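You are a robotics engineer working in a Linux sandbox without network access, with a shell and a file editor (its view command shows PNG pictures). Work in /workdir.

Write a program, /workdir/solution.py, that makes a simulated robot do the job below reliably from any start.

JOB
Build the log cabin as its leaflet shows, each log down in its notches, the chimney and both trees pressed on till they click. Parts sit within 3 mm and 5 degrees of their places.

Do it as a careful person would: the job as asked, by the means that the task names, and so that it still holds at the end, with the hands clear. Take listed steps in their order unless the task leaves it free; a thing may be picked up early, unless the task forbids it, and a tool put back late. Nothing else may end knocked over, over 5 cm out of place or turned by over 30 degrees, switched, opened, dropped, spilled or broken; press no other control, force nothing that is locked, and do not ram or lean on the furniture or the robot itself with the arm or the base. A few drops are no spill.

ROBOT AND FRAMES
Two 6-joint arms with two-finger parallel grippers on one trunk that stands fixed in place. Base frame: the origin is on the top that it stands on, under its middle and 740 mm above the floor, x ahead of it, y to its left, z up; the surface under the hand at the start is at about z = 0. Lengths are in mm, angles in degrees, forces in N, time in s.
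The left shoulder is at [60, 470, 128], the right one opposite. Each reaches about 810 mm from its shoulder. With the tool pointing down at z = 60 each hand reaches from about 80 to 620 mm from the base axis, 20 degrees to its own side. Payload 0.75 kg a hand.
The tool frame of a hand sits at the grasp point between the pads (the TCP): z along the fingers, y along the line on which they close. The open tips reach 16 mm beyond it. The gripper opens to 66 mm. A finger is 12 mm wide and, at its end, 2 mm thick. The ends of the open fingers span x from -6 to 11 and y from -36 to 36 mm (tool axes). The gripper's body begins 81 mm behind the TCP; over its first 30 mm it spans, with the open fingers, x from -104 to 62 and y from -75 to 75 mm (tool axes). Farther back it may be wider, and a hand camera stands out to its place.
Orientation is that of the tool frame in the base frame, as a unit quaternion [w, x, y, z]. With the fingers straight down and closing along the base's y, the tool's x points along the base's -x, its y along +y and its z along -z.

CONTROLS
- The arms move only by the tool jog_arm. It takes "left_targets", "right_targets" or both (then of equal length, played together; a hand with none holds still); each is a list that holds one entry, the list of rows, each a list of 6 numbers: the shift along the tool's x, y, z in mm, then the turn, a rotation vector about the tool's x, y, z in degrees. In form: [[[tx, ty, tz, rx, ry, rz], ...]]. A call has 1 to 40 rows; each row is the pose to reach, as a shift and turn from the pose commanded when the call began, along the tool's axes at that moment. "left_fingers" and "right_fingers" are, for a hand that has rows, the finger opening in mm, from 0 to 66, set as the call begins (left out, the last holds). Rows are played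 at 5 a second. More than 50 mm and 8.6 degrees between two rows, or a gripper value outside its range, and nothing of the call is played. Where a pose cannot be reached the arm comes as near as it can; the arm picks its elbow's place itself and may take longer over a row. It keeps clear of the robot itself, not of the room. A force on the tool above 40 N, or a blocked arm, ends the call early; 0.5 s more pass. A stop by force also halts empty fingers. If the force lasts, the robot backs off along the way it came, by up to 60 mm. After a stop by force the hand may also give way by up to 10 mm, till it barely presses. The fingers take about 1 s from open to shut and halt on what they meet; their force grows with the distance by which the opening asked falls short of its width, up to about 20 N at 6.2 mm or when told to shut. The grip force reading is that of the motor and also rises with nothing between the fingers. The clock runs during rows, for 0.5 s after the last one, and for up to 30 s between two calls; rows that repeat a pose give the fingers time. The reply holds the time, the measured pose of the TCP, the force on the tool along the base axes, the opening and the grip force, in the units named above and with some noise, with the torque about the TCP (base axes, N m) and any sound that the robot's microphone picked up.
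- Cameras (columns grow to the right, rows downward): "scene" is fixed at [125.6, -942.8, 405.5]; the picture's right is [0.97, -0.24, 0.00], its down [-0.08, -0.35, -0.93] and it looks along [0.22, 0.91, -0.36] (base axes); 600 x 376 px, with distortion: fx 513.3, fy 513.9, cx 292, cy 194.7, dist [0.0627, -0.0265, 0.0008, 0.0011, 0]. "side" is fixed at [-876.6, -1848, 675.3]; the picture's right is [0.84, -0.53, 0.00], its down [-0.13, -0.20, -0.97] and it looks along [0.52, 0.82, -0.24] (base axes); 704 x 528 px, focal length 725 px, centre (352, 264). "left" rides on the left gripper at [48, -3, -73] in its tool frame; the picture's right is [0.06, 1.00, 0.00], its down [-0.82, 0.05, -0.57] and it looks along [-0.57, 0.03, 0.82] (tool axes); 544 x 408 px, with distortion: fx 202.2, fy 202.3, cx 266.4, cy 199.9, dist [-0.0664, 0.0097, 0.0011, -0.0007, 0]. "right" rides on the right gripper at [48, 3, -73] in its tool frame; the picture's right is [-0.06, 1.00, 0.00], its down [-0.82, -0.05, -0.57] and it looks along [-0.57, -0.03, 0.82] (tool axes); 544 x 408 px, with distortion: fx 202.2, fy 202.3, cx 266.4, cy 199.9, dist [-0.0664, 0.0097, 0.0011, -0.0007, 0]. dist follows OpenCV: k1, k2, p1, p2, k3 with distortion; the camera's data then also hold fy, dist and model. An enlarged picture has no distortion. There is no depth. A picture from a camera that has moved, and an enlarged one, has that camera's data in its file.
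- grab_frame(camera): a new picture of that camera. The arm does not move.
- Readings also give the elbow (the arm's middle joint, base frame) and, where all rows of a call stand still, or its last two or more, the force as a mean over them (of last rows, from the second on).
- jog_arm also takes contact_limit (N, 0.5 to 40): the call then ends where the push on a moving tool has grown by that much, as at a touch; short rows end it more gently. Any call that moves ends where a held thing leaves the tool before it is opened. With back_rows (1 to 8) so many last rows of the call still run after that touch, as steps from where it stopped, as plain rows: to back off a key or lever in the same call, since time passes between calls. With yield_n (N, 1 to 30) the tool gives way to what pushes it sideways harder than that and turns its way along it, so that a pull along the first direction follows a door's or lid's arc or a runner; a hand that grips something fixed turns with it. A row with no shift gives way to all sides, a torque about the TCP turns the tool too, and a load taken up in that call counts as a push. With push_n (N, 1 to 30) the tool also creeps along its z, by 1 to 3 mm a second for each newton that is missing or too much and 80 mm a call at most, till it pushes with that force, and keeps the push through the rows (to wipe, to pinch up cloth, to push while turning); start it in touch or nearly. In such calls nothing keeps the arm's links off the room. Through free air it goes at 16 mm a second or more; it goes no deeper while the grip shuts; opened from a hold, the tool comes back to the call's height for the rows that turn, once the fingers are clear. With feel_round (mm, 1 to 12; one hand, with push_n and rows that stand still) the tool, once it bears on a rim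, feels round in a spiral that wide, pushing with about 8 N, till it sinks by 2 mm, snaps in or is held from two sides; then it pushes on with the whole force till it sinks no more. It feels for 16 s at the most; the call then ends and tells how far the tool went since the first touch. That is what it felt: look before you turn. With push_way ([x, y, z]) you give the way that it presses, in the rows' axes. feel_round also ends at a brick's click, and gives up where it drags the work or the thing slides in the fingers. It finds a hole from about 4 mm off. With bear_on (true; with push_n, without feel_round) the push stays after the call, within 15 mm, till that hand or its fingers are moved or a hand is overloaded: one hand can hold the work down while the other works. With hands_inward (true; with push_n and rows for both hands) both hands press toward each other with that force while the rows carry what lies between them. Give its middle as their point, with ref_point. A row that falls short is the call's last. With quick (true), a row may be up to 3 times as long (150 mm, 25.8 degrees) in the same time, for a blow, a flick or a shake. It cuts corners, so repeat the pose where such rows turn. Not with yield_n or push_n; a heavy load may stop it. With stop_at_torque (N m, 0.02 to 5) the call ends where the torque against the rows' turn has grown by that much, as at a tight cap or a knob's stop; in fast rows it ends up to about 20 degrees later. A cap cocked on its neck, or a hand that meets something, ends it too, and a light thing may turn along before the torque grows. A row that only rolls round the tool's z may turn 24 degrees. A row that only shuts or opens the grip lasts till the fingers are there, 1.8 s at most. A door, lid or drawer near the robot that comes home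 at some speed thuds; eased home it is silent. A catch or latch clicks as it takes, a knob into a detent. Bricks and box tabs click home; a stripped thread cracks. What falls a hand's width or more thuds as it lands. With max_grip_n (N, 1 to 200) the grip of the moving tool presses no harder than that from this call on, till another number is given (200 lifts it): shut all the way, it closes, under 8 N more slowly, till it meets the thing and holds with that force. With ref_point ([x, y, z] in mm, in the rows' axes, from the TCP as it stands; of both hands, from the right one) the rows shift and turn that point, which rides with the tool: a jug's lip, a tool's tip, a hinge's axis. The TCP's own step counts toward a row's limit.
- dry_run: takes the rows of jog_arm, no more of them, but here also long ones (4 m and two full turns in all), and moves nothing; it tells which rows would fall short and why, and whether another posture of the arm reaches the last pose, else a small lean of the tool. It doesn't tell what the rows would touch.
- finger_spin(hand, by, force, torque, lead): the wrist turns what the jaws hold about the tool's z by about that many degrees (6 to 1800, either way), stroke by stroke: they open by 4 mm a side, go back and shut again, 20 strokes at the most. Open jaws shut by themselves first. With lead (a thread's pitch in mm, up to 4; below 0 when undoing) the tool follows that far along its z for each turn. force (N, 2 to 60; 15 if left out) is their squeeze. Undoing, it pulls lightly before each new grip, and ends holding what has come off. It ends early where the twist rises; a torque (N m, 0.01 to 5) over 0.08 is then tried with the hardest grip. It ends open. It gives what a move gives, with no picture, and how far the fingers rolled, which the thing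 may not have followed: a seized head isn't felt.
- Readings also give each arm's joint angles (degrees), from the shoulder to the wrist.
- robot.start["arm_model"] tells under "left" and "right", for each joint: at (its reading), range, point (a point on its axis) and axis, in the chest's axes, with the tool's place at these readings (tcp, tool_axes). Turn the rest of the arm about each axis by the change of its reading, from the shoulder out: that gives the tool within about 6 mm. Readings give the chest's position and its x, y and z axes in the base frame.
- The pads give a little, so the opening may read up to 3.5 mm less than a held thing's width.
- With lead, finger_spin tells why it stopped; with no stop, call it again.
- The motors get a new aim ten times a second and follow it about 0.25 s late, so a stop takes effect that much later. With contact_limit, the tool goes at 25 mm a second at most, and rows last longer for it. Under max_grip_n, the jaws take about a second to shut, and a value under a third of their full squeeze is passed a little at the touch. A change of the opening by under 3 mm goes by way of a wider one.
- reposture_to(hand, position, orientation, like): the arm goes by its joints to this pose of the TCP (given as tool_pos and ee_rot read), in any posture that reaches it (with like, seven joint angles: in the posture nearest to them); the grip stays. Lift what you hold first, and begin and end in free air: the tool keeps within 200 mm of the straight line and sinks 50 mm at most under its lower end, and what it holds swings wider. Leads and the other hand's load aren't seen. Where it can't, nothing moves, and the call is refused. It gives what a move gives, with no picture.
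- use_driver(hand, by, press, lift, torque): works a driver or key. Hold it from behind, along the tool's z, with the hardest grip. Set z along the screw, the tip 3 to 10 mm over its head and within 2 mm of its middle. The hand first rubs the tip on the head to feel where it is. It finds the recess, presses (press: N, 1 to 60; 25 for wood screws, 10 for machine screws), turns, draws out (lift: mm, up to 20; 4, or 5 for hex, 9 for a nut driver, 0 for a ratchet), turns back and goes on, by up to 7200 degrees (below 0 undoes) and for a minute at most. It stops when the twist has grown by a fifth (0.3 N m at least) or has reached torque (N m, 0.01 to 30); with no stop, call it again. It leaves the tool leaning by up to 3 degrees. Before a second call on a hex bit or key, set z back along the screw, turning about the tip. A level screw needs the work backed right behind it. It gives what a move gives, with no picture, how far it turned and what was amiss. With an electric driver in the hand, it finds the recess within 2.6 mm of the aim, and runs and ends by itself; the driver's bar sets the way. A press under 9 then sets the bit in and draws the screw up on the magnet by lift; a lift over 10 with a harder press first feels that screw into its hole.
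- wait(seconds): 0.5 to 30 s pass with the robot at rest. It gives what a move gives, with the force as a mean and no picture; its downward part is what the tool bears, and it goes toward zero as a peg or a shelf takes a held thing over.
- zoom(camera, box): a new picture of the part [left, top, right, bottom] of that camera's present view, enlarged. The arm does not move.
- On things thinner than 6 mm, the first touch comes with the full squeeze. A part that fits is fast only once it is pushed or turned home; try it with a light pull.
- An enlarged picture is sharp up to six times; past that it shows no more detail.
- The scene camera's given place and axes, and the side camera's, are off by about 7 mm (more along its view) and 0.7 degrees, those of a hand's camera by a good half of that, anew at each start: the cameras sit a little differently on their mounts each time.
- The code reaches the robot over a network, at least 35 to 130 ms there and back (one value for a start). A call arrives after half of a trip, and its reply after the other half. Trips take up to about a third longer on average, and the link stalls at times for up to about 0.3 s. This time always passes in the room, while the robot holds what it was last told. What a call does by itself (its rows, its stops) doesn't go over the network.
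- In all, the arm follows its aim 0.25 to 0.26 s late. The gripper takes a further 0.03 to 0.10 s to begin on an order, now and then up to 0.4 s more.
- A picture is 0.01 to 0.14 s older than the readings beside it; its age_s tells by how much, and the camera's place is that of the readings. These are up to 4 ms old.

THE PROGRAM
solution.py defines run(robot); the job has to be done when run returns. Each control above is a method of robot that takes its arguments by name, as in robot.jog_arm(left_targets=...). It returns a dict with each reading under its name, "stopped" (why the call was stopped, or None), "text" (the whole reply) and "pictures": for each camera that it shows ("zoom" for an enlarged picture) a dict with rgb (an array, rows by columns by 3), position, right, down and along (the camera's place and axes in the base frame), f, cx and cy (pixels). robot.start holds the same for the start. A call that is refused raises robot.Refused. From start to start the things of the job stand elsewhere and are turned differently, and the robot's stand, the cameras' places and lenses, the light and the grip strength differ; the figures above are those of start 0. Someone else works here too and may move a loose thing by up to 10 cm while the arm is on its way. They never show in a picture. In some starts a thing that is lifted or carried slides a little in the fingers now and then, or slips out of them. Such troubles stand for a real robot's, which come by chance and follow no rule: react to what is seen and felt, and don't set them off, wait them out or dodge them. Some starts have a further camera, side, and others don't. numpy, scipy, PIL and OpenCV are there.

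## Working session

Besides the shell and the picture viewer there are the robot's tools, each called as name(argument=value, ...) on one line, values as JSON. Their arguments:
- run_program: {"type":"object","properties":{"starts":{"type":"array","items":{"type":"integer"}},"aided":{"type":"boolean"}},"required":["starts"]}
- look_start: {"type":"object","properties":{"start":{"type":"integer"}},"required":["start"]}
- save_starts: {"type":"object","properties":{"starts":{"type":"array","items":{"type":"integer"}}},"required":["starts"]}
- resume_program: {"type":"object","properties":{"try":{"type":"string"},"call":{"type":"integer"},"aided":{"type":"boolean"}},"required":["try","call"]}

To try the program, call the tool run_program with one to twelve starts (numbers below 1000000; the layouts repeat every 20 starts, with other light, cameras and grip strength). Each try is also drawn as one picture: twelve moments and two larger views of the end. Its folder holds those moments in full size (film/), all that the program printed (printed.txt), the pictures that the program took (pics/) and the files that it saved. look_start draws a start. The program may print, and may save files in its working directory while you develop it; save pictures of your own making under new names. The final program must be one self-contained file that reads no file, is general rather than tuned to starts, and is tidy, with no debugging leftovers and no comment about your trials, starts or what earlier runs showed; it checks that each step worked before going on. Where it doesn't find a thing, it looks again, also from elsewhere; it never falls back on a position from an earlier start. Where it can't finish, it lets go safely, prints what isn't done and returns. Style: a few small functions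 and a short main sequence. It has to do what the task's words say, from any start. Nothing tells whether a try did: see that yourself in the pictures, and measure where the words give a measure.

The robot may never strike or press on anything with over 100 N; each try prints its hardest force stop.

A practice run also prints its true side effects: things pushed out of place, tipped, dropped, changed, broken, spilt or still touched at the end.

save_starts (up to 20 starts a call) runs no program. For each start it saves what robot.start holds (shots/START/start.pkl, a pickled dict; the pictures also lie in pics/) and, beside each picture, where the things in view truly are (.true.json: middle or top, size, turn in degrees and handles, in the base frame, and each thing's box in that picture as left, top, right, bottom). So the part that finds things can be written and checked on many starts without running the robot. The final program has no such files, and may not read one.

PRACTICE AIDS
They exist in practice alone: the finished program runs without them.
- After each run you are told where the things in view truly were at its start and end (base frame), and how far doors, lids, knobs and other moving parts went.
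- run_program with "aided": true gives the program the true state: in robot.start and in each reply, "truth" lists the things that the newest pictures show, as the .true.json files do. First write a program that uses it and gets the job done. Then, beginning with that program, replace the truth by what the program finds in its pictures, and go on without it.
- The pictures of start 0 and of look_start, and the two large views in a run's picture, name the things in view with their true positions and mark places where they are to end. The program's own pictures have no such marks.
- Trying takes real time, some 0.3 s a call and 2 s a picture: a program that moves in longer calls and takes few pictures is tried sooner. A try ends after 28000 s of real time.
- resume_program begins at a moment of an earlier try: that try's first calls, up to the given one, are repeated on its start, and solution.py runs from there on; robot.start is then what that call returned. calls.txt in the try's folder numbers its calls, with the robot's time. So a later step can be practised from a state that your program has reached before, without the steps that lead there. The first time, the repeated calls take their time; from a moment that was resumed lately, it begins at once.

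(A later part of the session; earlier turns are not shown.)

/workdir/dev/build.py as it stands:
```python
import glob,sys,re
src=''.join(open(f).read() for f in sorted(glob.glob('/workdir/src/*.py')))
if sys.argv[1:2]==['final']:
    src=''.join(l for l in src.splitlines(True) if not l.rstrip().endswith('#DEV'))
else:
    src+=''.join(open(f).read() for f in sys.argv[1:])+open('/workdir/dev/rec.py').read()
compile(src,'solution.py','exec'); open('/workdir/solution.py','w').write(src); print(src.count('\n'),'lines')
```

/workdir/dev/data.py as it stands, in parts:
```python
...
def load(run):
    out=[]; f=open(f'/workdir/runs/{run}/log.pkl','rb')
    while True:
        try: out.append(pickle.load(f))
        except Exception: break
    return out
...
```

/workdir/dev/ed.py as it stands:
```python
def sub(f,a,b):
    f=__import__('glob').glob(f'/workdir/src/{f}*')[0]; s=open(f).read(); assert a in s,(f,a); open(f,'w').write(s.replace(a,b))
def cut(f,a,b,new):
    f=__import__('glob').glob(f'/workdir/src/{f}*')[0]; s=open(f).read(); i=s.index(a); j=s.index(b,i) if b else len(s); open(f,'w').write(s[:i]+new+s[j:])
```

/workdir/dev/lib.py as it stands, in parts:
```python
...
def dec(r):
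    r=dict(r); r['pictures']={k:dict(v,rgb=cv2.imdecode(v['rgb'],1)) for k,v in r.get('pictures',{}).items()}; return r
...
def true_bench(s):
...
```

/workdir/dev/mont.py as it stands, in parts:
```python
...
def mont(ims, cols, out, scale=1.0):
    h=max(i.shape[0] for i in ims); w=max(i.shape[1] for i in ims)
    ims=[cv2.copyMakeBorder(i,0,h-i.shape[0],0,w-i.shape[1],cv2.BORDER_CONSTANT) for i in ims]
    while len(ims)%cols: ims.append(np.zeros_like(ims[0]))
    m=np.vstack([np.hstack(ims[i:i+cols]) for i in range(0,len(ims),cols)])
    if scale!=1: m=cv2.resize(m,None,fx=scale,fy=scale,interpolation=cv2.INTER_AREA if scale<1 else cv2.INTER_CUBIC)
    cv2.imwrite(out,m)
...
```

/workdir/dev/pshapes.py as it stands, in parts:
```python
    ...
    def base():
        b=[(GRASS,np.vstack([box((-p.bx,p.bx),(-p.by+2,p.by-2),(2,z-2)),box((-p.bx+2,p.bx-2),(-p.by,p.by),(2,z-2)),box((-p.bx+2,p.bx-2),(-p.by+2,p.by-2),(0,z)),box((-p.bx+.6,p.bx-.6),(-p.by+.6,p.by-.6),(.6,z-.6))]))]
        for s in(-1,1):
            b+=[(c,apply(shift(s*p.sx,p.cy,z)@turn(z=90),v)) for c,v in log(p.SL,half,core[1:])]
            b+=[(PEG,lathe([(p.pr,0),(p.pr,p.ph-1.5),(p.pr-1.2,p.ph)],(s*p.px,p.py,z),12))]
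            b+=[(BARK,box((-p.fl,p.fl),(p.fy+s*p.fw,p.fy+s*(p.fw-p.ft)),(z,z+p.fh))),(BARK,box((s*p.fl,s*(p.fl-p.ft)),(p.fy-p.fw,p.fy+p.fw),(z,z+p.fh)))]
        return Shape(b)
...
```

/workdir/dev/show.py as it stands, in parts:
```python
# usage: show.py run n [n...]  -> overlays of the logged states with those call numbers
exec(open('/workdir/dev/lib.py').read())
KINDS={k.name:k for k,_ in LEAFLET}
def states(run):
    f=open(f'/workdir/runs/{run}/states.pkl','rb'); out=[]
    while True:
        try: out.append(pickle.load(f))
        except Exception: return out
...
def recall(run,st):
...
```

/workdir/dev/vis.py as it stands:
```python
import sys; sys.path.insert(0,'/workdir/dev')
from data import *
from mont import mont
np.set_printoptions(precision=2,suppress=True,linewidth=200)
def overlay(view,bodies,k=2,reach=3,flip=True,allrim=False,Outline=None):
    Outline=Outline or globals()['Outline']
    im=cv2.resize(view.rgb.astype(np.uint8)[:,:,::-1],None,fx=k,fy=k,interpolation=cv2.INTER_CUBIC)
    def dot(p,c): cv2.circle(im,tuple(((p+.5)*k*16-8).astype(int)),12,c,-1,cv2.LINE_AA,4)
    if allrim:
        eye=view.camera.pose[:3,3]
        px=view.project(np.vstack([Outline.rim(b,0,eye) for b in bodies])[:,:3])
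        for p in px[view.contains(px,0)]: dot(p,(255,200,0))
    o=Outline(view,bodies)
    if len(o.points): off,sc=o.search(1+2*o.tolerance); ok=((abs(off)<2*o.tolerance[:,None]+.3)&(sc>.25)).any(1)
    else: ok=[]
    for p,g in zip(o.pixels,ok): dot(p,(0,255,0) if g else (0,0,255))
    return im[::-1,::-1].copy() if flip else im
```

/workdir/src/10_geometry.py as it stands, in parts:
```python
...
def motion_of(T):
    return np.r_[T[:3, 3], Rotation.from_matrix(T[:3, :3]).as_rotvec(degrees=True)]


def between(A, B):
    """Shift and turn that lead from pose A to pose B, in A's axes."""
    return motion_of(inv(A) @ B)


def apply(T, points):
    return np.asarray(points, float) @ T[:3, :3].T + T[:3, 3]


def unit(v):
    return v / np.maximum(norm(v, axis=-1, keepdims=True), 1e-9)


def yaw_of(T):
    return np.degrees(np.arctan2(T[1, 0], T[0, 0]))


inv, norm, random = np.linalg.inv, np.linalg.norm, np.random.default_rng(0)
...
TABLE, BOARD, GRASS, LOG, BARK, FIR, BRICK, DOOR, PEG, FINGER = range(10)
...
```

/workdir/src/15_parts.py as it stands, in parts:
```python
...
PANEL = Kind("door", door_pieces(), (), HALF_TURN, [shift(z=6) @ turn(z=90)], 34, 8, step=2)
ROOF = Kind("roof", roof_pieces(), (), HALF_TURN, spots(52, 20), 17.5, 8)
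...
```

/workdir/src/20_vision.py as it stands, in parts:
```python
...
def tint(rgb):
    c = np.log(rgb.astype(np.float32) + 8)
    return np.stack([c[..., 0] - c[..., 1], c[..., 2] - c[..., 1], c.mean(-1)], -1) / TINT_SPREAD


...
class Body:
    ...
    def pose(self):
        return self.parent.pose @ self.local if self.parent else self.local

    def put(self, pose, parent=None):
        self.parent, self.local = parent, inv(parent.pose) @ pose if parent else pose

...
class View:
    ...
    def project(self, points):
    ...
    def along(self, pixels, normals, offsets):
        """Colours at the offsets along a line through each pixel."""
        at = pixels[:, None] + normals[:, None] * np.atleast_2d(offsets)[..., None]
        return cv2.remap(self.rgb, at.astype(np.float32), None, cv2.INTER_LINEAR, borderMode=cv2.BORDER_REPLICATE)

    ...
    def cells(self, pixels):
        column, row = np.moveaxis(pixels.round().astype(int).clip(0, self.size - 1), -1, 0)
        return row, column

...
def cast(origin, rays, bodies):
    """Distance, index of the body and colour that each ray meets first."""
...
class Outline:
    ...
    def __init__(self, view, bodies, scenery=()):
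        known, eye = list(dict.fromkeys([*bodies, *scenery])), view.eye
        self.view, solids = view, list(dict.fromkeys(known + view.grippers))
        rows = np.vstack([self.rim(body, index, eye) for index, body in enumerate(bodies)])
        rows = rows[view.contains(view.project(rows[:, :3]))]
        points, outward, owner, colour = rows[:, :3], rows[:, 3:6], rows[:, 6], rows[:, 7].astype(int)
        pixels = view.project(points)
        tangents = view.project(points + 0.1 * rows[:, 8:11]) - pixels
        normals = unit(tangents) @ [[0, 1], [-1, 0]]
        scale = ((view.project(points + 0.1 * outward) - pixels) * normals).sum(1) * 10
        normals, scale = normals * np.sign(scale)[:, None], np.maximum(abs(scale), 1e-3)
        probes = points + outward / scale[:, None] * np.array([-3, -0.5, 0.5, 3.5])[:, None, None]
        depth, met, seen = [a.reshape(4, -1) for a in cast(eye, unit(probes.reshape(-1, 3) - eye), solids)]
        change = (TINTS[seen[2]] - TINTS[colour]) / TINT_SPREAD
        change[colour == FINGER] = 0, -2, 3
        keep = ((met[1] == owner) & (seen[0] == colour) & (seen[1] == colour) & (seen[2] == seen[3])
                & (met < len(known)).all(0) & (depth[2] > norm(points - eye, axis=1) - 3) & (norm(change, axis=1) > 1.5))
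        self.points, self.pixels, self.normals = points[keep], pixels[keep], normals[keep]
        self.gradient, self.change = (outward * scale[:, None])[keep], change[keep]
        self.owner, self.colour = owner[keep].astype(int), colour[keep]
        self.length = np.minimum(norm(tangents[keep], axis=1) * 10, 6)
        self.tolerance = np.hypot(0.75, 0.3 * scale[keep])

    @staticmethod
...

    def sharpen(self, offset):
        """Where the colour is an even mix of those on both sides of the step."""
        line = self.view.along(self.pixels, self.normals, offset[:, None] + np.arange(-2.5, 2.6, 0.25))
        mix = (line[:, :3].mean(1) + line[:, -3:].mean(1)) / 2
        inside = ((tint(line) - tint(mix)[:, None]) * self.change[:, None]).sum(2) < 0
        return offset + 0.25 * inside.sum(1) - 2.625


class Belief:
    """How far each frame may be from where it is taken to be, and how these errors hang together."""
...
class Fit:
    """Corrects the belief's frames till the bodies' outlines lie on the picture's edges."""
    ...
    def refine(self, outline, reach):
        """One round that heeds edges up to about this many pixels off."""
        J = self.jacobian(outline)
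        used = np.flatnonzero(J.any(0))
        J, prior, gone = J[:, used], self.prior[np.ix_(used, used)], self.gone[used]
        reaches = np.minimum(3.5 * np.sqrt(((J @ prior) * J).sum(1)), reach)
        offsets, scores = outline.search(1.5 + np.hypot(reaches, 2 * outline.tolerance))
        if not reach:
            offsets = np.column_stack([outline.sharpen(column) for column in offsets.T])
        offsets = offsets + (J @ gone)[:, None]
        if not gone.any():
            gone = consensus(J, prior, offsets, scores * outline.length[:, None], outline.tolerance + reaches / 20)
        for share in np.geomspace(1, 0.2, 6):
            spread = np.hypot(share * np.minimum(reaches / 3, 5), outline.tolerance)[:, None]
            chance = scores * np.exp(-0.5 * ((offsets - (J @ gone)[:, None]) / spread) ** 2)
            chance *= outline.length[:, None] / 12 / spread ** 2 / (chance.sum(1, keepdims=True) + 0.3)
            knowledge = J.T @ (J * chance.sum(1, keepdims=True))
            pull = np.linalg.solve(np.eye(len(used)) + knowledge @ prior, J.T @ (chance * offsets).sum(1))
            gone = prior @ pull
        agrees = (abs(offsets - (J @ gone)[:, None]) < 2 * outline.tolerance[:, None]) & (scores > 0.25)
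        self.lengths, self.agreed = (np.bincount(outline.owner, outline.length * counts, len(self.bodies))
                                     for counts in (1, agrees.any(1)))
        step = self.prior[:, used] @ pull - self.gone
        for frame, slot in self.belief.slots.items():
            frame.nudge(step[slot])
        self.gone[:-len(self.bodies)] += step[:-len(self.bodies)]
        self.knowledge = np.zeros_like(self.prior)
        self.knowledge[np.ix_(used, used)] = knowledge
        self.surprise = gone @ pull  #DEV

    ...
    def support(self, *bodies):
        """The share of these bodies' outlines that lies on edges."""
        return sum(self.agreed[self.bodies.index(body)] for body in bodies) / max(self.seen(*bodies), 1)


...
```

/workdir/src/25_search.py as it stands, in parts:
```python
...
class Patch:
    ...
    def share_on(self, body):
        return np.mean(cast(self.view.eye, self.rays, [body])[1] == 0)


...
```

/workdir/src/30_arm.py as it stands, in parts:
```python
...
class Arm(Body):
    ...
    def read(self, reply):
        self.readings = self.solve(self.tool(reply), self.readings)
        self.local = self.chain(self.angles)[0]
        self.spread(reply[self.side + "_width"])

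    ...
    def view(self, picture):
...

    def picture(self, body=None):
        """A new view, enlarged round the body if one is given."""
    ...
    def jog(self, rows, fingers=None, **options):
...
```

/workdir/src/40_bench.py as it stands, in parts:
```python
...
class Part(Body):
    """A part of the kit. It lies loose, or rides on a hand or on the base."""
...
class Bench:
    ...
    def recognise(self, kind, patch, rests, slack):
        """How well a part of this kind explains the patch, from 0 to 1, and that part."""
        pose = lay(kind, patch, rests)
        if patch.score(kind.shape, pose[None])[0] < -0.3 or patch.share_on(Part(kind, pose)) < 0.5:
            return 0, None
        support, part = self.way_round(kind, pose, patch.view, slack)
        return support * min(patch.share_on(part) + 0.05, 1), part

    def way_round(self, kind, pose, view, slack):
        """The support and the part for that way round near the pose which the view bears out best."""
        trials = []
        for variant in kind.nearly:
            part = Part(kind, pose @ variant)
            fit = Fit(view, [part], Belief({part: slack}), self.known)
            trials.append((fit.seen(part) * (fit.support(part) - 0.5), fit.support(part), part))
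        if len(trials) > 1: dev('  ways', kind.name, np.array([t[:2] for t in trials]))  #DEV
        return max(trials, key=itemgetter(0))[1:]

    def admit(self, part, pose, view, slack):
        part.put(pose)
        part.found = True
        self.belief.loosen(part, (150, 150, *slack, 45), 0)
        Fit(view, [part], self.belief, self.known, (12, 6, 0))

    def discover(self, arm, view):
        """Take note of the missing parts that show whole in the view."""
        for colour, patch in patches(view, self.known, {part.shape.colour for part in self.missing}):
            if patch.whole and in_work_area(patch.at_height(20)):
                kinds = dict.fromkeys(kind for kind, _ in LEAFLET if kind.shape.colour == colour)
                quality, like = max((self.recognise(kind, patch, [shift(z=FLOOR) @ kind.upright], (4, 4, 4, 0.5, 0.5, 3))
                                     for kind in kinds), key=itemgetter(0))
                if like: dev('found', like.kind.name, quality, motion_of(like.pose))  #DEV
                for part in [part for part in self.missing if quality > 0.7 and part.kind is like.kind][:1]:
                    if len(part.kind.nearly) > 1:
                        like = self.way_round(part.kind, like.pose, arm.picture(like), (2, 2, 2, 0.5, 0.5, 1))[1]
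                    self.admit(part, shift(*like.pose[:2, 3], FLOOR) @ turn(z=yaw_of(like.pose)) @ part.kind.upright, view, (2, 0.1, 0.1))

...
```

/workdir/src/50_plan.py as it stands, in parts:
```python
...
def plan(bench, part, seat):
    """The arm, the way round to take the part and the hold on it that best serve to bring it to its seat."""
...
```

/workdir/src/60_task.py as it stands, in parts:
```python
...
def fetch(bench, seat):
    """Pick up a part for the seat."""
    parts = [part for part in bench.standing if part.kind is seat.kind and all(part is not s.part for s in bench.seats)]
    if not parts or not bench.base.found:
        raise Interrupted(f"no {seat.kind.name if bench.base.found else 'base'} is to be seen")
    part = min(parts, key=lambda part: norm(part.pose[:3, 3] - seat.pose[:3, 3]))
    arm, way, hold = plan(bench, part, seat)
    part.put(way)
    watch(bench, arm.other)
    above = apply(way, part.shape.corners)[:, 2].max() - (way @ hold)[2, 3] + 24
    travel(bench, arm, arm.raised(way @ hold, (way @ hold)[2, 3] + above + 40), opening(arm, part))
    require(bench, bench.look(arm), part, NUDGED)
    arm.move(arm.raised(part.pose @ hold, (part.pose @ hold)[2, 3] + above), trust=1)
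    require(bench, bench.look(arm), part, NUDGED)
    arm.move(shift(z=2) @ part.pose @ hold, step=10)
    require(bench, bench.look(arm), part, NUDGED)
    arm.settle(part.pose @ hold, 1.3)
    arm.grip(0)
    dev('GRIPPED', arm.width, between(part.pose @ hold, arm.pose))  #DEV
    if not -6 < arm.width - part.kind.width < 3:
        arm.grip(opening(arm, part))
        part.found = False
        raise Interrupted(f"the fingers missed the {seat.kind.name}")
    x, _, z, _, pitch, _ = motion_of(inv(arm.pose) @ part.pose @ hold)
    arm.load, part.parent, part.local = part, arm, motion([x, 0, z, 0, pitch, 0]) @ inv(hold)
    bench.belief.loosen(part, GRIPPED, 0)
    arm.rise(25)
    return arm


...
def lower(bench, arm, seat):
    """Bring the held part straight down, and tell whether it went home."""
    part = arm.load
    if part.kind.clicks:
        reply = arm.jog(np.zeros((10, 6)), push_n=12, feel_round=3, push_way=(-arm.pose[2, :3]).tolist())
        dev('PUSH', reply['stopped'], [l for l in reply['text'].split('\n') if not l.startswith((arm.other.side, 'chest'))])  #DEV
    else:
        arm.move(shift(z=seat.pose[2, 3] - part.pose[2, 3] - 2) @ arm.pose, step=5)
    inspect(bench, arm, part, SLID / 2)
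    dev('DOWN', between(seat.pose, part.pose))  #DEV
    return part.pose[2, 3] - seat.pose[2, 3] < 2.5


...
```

```bash
cd /workdir && cat > /tmp/e.py <<'E'
exec(open('/workdir/dev/ed.py').read())
sub('60',"    part = min(parts, key=lambda part: norm(part.pose[:3, 3] - seat.pose[:3, 3]))\n","    beside = 3 * seat.pose[:2, 3] - 2 * bench.base.pose[:2, 3]\n    part = min(parts, key=lambda part: norm(part.pose[:2, 3] - beside))\n")
E
python3 /tmp/e.py; cat > dev/tplan.py <<'E'
exec(open('/workdir/dev/lib.py').read())
_dev=dev
def dev(*a,**k):
    if a[0]=='PLAN' and 'log' not in a[1]: _dev(*a)
for s in map(int,sys.argv[1:]):
    b=true_bench(s); print('---',s,b.base.pose[:2,3],yaw_of(b.base.pose))
    for a in b.arms: a.reaches=lambda pose,w,a=a: norm(pose[:2,3]-a.points[0,:2])>138+w/2
    for seat in b.seats:
        parts=[p for p in b.standing if p.kind is seat.kind and not p.parent]
        beside = 3 * seat.pose[:2, 3] - 2 * b.base.pose[:2, 3]
        part=min(parts,key=lambda part: norm(part.pose[:2,3]-beside))
        t=time.time()
        try: plan(b,part,seat)
        except Interrupted as e: print('FAIL',e)
        if time.time()-t>1: print('slow',seat.kind.name,time.time()-t)
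        part.put(seat.pose,b.base); seat.part=part
        if part.kind is ROOF: b.seats[-3].parent=part
E
OMP_NUM_THREADS=1 python3 dev/tplan.py 0 1 2
```

```text
--- 0 [328.  45.] -96.00000000000001
PLAN gable 0.45 left hold [3.25 .00 19.4] z [.00 -.00 -1] x [-.99 .10 -.00] [-3 12 112 -.00 56 -89] [51 25 78 .00 77 45]
PLAN gable 1.21 right hold [2.16 .00 20.5] z [.17 -.02 -.98] x [-.98 .10 -.17] [26 25 92 9 57 -54] [61 35 61 -9 80 69]
PLAN ridge pole 3.57 right hold [.19 .00 12.8] z [.05 .50 -.87] x [-.09 -.86 -.50] [-5 13 119 40 50 -109] [56 30 69 17 55 -34]
PLAN door 8.82 right hold [-.00 -5.11 20.9] z [.34 -.04 -.94] x [.93 -.10 .34] [55 11 113 -24 51 -96] [73 45 54 -20 78 -97]
PLAN roof 3.55 right hold [.19 .00 69.3] z [.05 .50 -.87] x [-.09 -.86 -.50] [.00 -14 141 38 51 -100] [56 29 66 16 59 -33]
PLAN chimney 1.30 right hold [-.87 .50 29.2] z [.20 .28 -.94] x [-.55 -.76 -.34] [44 -25 157 12 30 -27] [59 24 68 -2 69 6]
PLAN tree 5.94 right hold [3.17 -5.5 21.7] z [.59 .26 -.77] x [.70 .31 .64] [45 29 97 27 85 34] [82 48 60 -41 56 -103]
slow tree 2.913496971130371
PLAN tree 1.63 right hold [-.26 .97 26.2] z [.34 .05 -.94] x [-.93 -.15 -.34] [59 -10 145 -10 26 21] [75 26 91 -22 56 77]
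slow tree 1.8697407245635986
--- 1 [287.  36.] -97.0
FAIL no hand can take the short log as it lies
slow short log 2.117274045944214
PLAN gable 0.43 left hold [3.25 .00 19.4] z [.00 -.00 -1] x [-.99 .12 -.00] [.00 10 115 -.00 55 -87] [56 22 83 .00 75 49]
PLAN gable 0.30 right hold [3.25 .00 19.4] z [.00 -.00 -1] x [-.99 .12 -.00] [31 27 88 -.00 65 -55] [61 32 66 .00 82 68]
PLAN ridge pole 1.82 right hold [-1 .00 12.7] z [.04 .34 -.94] x [-.11 -.93 -.34] [-.00 16 112 25 53 -101] [61 30 67 8 65 -24]
PLAN door 7.23 right hold [.00 1 23.2] z [.34 -.04 -.94] x [-.93 .11 -.34] [55 5 120 -24 46 75] [77 40 62 -20 76 88]
PLAN roof 2.17 right hold [-1 .00 69.2] z [.04 .34 -.94] x [-.11 -.93 -.34] [3 -11 135 24 56 -96] [61 29 64 8 69 -23]
PLAN chimney 0.92 right hold [-1.87 1.08 28.5] z [.10 .14 -.98] x [-.59 -.79 -.17] [39 -26 155 4 41 -20] [63 25 64 -2 81 10]
PLAN tree 4.92 right hold [2.91 -5.04 23] z [.46 .20 -.87] x [.80 .34 .50] [46 16 114 24 71 38] [84 47 57 -29 63 -109]
slow tree 1.5691070556640625
PLAN tree 1.74 right hold [-.26 .97 26.2] z [.34 .05 -.94] x [-.93 -.13 -.34] [59 -17 152 -13 27 29] [80 24 95 -23 57 84]
slow tree 1.455679178237915
--- 2 [304.  33.] -88.0
PLAN gable 0.48 left hold [3.25 .00 19.4] z [.00 .00 -1] x [-1 -.03 -.00] [5 15 107 -.00 57 -89] [55 22 82 .00 76 57]
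PLAN gable 0.60 right hold [2.16 .00 20.5] z [.17 .01 -.98] x [-.98 -.03 -.17] [28 31 82 10 63 -65] [62 31 69 -9 76 62]
PLAN ridge pole 2.30 right hold [-1 .00 12.7] z [-.01 .34 -.94] x [.03 -.94 -.34] [3 23 100 24 58 -99] [59 33 62 12 69 -36]
PLAN door 6.75 right hold [.00 1 23.2] z [.34 .01 -.94] x [-.94 -.03 -.34] [52 10 114 -22 46 67] [74 37 68 -20 70 79]
PLAN roof 3.27 right hold [-1 .00 69.2] z [-.01 .34 -.94] x [.03 -.94 -.34] [5 -2 125 24 57 -97] [59 32 58 11 73 -35]
PLAN chimney 1.24 right hold [-.87 .50 29.2] z [.16 .30 -.94] x [-.44 -.83 -.34] [39 -24 156 -7 29 16] [59 20 73 1 67 -3]
PLAN tree 4.06 right hold [1.5 -5.62 23] z [.48 .15 -.87] x [.83 .25 .50] [68 23 103 -18 80 -29] [83 46 59 -30 65 -103]
slow tree 1.692051887512207
PLAN tree 1.69 right hold [-1.32 -4.93 23.9] z [.33 -.08 -.94] x [.92 -.21 .34] [48 11 118 1 71 3] [78 26 91 -22 64 -79]
slow tree 1.3347196578979492
```

```bash
cd /workdir && grep -n "ways\|found roof\|found door" runs/013_start1/dev.txt runs/013_start0/dev.txt; cat > /tmp/p2.py <<'E'
import sys; sys.argv=['x']
exec(open('/workdir/dev/show.py').read())
ims=[]
for run in ['013_start1','013_start0']:
    S=states(run); L=load(run)
    zs=[i for i,(n,k,r) in enumerate(L[:30]) if n=='zoom' and k['camera']=='right']
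    print(zs,[s['n'] for s in S[:8]])
    for i in zs[:2]:
        im=list(dec(L[i][2])['pictures'].values())[0]['rgb']; ims.append(cv2.resize(im[::-1,::-1,::-1],None,fx=1.4,fy=1.4))
mont(ims,2,'/tmp/m.png')
E
OMP_NUM_THREADS=1 python3 /tmp/p2.py
```

```text
runs/013_start1/dev.txt:5:   3    6   ways base [-343 .23 211 .66 -125 .39 618 1]
runs/013_start1/dev.txt:24:   9   18   ways roof [101 .73 110 .75]
runs/013_start1/dev.txt:25:   9   18 found roof 0.74 [315 -388 9.69 .01 .26 -94.8]
runs/013_start1/dev.txt:26:  10   18   ways roof [390 .77 342 .74]
runs/013_start1/dev.txt:30:  10   18   ways door [22.2 .82 34.3 .92]
runs/013_start1/dev.txt:31:  10   18 found door 0.92 [317 -206 33.4 -.02 .03 91.6]
runs/013_start1/dev.txt:32:  11   18   ways door [174 .97 232 .97]
runs/013_start0/dev.txt:5:   3    5   ways base [204 .65 -237 .30 585 .97 -218 .32]
runs/013_start0/dev.txt:26:   9   17   ways roof [93.1 .71 106 .75]
runs/013_start0/dev.txt:27:   9   17 found roof 0.72 [310 -369 8.73 -.06 .10 -103]
runs/013_start0/dev.txt:28:  10   17   ways roof [117 .59 86.3 .56]
runs/013_start0/dev.txt:32:  10   17   ways door [36.2 .97 38.7 .99]
runs/013_start0/dev.txt:33:  10   17 found door 0.99 [338 -189 32.9 .03 -.10 -97.8]
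runs/013_start0/dev.txt:34:  11   17   ways door [127 .75 134 .86]
[10, 11, 27] [5, 7, 9, 13, 15, 18, 20, 22]
[10, 11] [5, 7, 9, 13, 15, 18, 20, 22]
```

View /tmp/m.png

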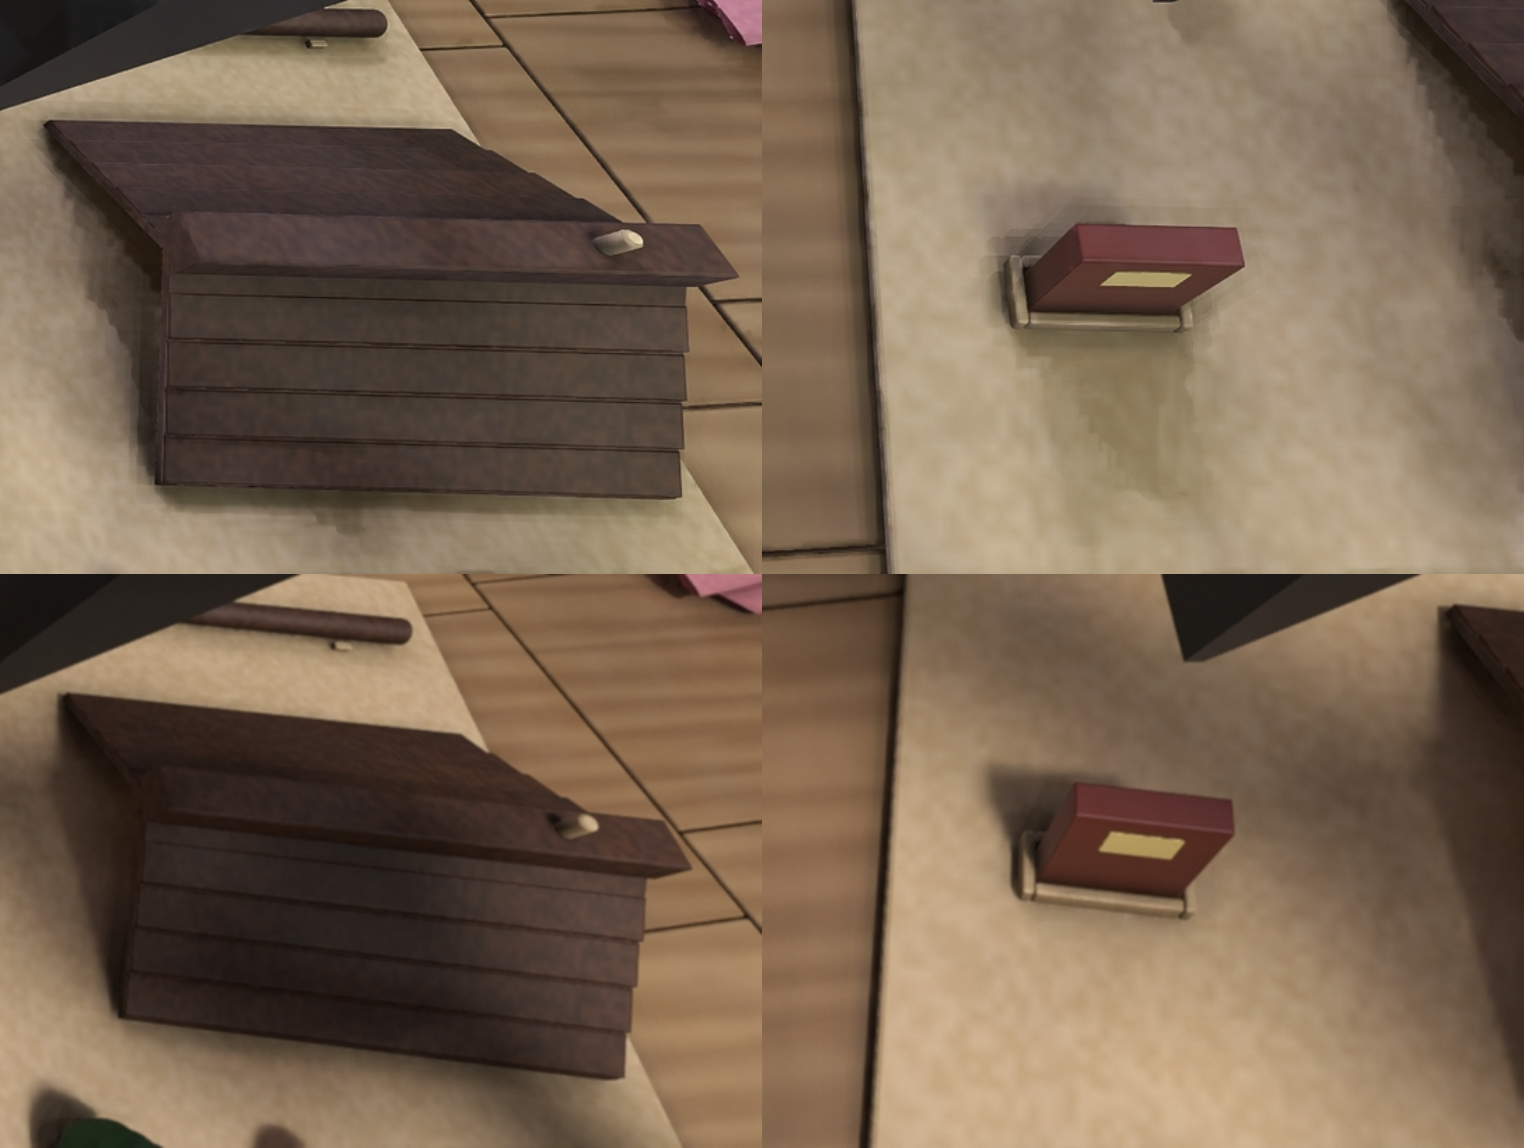

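```bash
cd /workdir && cat > /tmp/p2.py <<'E'
import sys; sys.argv=['x']
exec(open('/workdir/dev/show.py').read())
ims=[]
for run in ['013_start1','013_start0']:
    S=states(run); L=load(run)
    st=dict([s for s in S if s['n']==9][0]); st['parts']=[s for s in S if s['n']==13][0]['parts']
    for i,kind in [(10,ROOF),(11,PANEL)]:
        st['views']=[(i,None)]
        b,(v,),_=recall(run,st); part=[p for p in b.parts if p.kind is kind][0]
        print(motion_of(part.pose))
        fit=Fit(v,[part],Belief({part:(4,4,4,1,1,2)}),b.known); print(motion_of(part.pose),fit.support(part))
        ims.append(overlay(v,[part],k=2,Outline=Outline))
mont(ims,2,'/tmp/m.png',0.7)
E
OMP_NUM_THREADS=1 python3 /tmp/p2.py
```

```text
mount left [45.6 -1.55 -76.9] 1.00
mount right [45.5 5.12 -72.5] 1.00
[ 314.58 -391.17    8.19    0.01    0.01  -94.93]
[ 314.48 -389.28    9.46   -0.07    0.62  -94.92] 0.7682462733883566
[ 316.17 -205.31   34.83   -0.      0.    -94.91]
[ 317.08 -207.21   30.39   -0.7    -0.16  -95.22] 0.9820532847522558
mount left [55.3 -3.04 -77.7] 1.00
mount right [53.1 1.32 -77.3] 1.00
[ 307.88 -372.26    7.81   -0.01    0.01 -103.3 ]
[ 310.12 -370.62    8.65    0.09    0.28 -103.07] 0.6258321233648537
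[ 336.58 -188.2    34.85   -0.     -0.     77.8 ]
[ 338.96 -188.83   32.72   -1.64   -0.67   76.66] 0.9218469734222814
```

View /tmp/m.png

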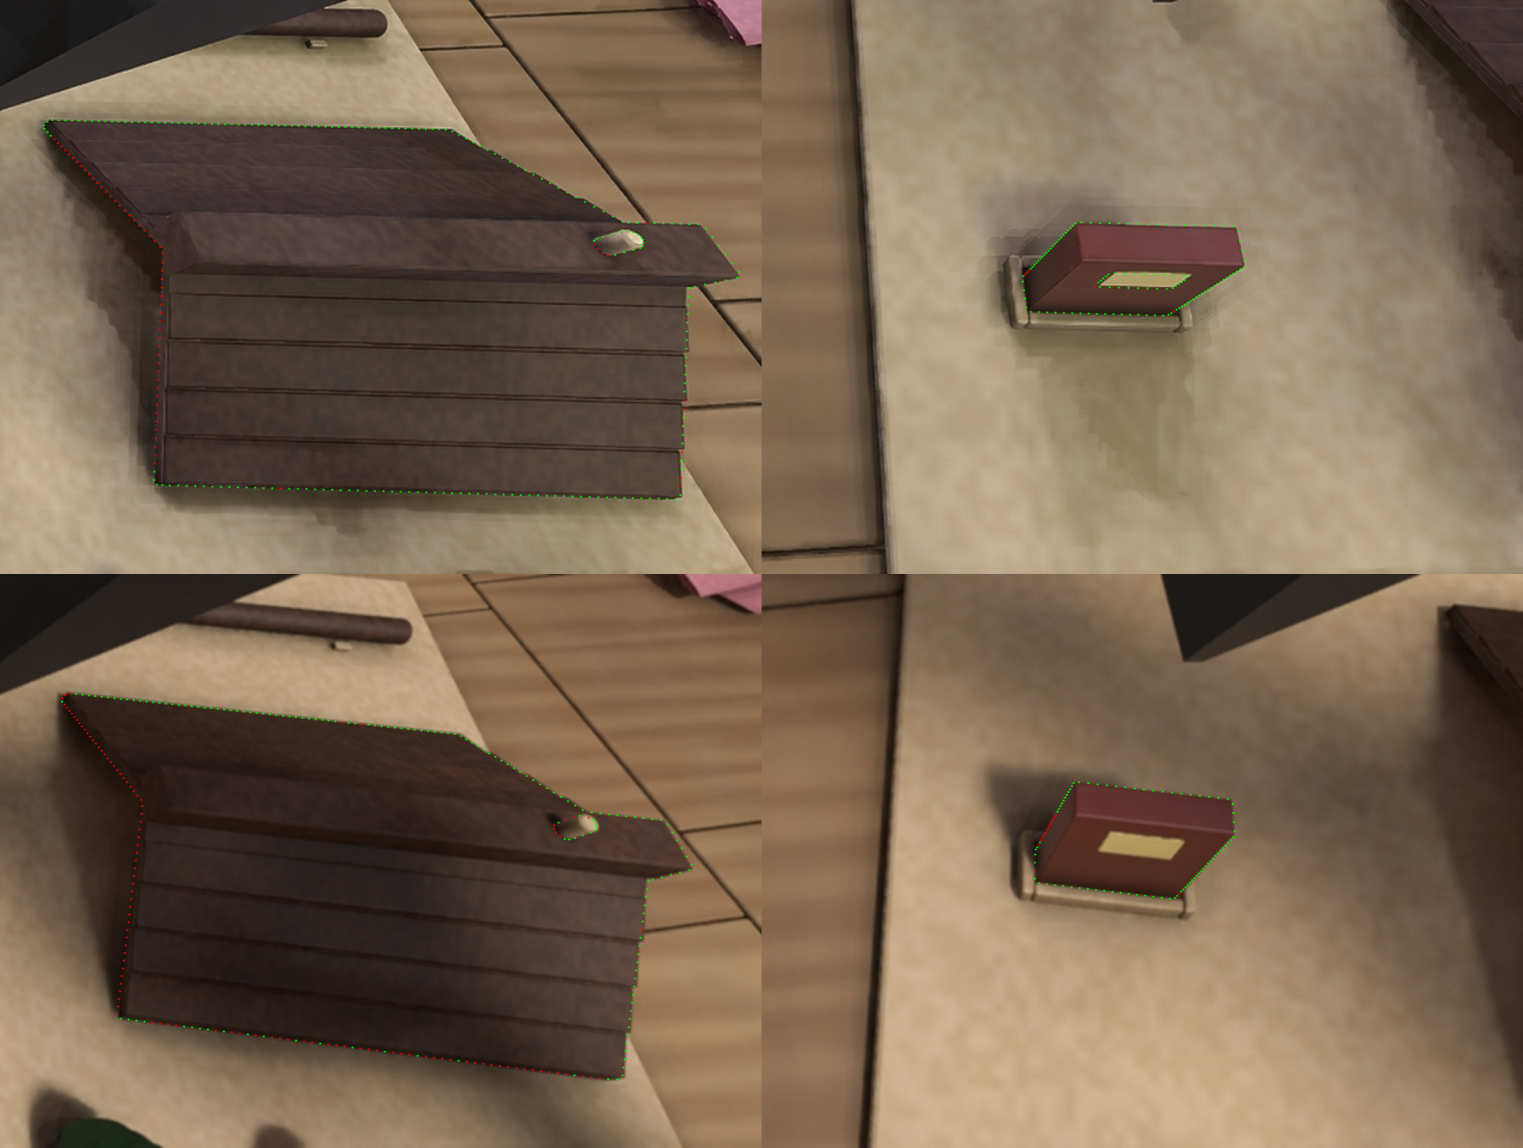

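```bash
cd /workdir && cat > /tmp/e.py <<'E'
exec(open('/workdir/dev/ed.py').read())
sub('20',"        self.tolerance = np.hypot(0.75, 0.3 * scale[keep])\n","        self.tolerance = np.hypot(0.75, 0.3 * scale[keep])\n")
sub('20',"    def sharpen(self, offset):",'''    def shaded(self):
        """Where a dark part meets ground as dark as itself, so that no edge need show."""
        brightness = tint(self.view.along(self.pixels, self.normals, [3]))[:, 0, 2]
        return np.maximum(brightness, self.view.colours[self.colour, 2]) < self.view.colours[BARK, 2] + 1

    def sharpen(self, offset):''')
sub('20',"""        agrees = (abs(offsets - (J @ gone)[:, None]) < 2 * outline.tolerance[:, None]) & (scores > 0.25)
""","""        agrees = ((abs(offsets - (J @ gone)[:, None]) < 2 * outline.tolerance[:, None]) & (scores > 0.25)).any(1)
""")
sub('20',"for counts in (1, agrees.any(1)))","for counts in (agrees | ~outline.shaded(), agrees))")
cut('40','        support, part = self.way_round(kind','    def admit','''        trials = []
        for variant in kind.nearly:
            part = Part(kind, pose @ variant)
            fit = Fit(patch.view, [part], Belief({part: slack}), self.known)
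            trials.append((fit.support(part) * min(patch.share_on(part) + 0.05, 1), part))
        return max(trials, key=itemgetter(0))

    def way_round(self, part, view):
        """The part's pose, turned so that its pale details fall where the view shows them."""
        Fit(view, [part], Belief({part: (2, 2, 2, 0.5, 0.5, 1)}), self.known)
        ways = [Part(part.kind, part.pose @ variant) for variant in part.kind.nearly]
        details = np.array([apply(way.pose, middle) for way in ways for colour, _, middle, _ in part.shape.pieces if colour == PEG])
        shown = tint(view.rgb[view.cells(view.project(details))])[:, 2]
        misses = [abs(view.colours[cast(view.eye, unit(details - view.eye), [way])[2], 2] - shown).sum() for way in ways]
        dev('  ways', part.kind.name, np.array(misses), yaw_of(ways[np.argmin(misses)].pose))  #DEV
        return ways[np.argmin(misses)].pose

''')
sub('40',"like = self.way_round(part.kind, like.pose, arm.picture(like), (2, 2, 2, 0.5, 0.5, 1))[1]","like.put(self.way_round(like, arm.picture(like)))")
cut('60',"        reply = arm.jog(np.zeros((10, 6)), push_n=12","    else:",'''        for force in (10, 18, 26):
            reply = arm.jog(np.zeros((10, 6)), push_n=force, feel_round=3, push_way=(-arm.pose[2, :3]).tolist())
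            dev('PUSH', force, between(seat.pose, part.pose), reply['stopped'], [l for l in reply['text'].split('\\n') if not l.startswith((arm.other.side, 'chest'))])  #DEV
            if 'click' in reply['text']: break
''')
E
python3 /tmp/e.py; python3 dev/build.py
```

```text
1268 lines
```

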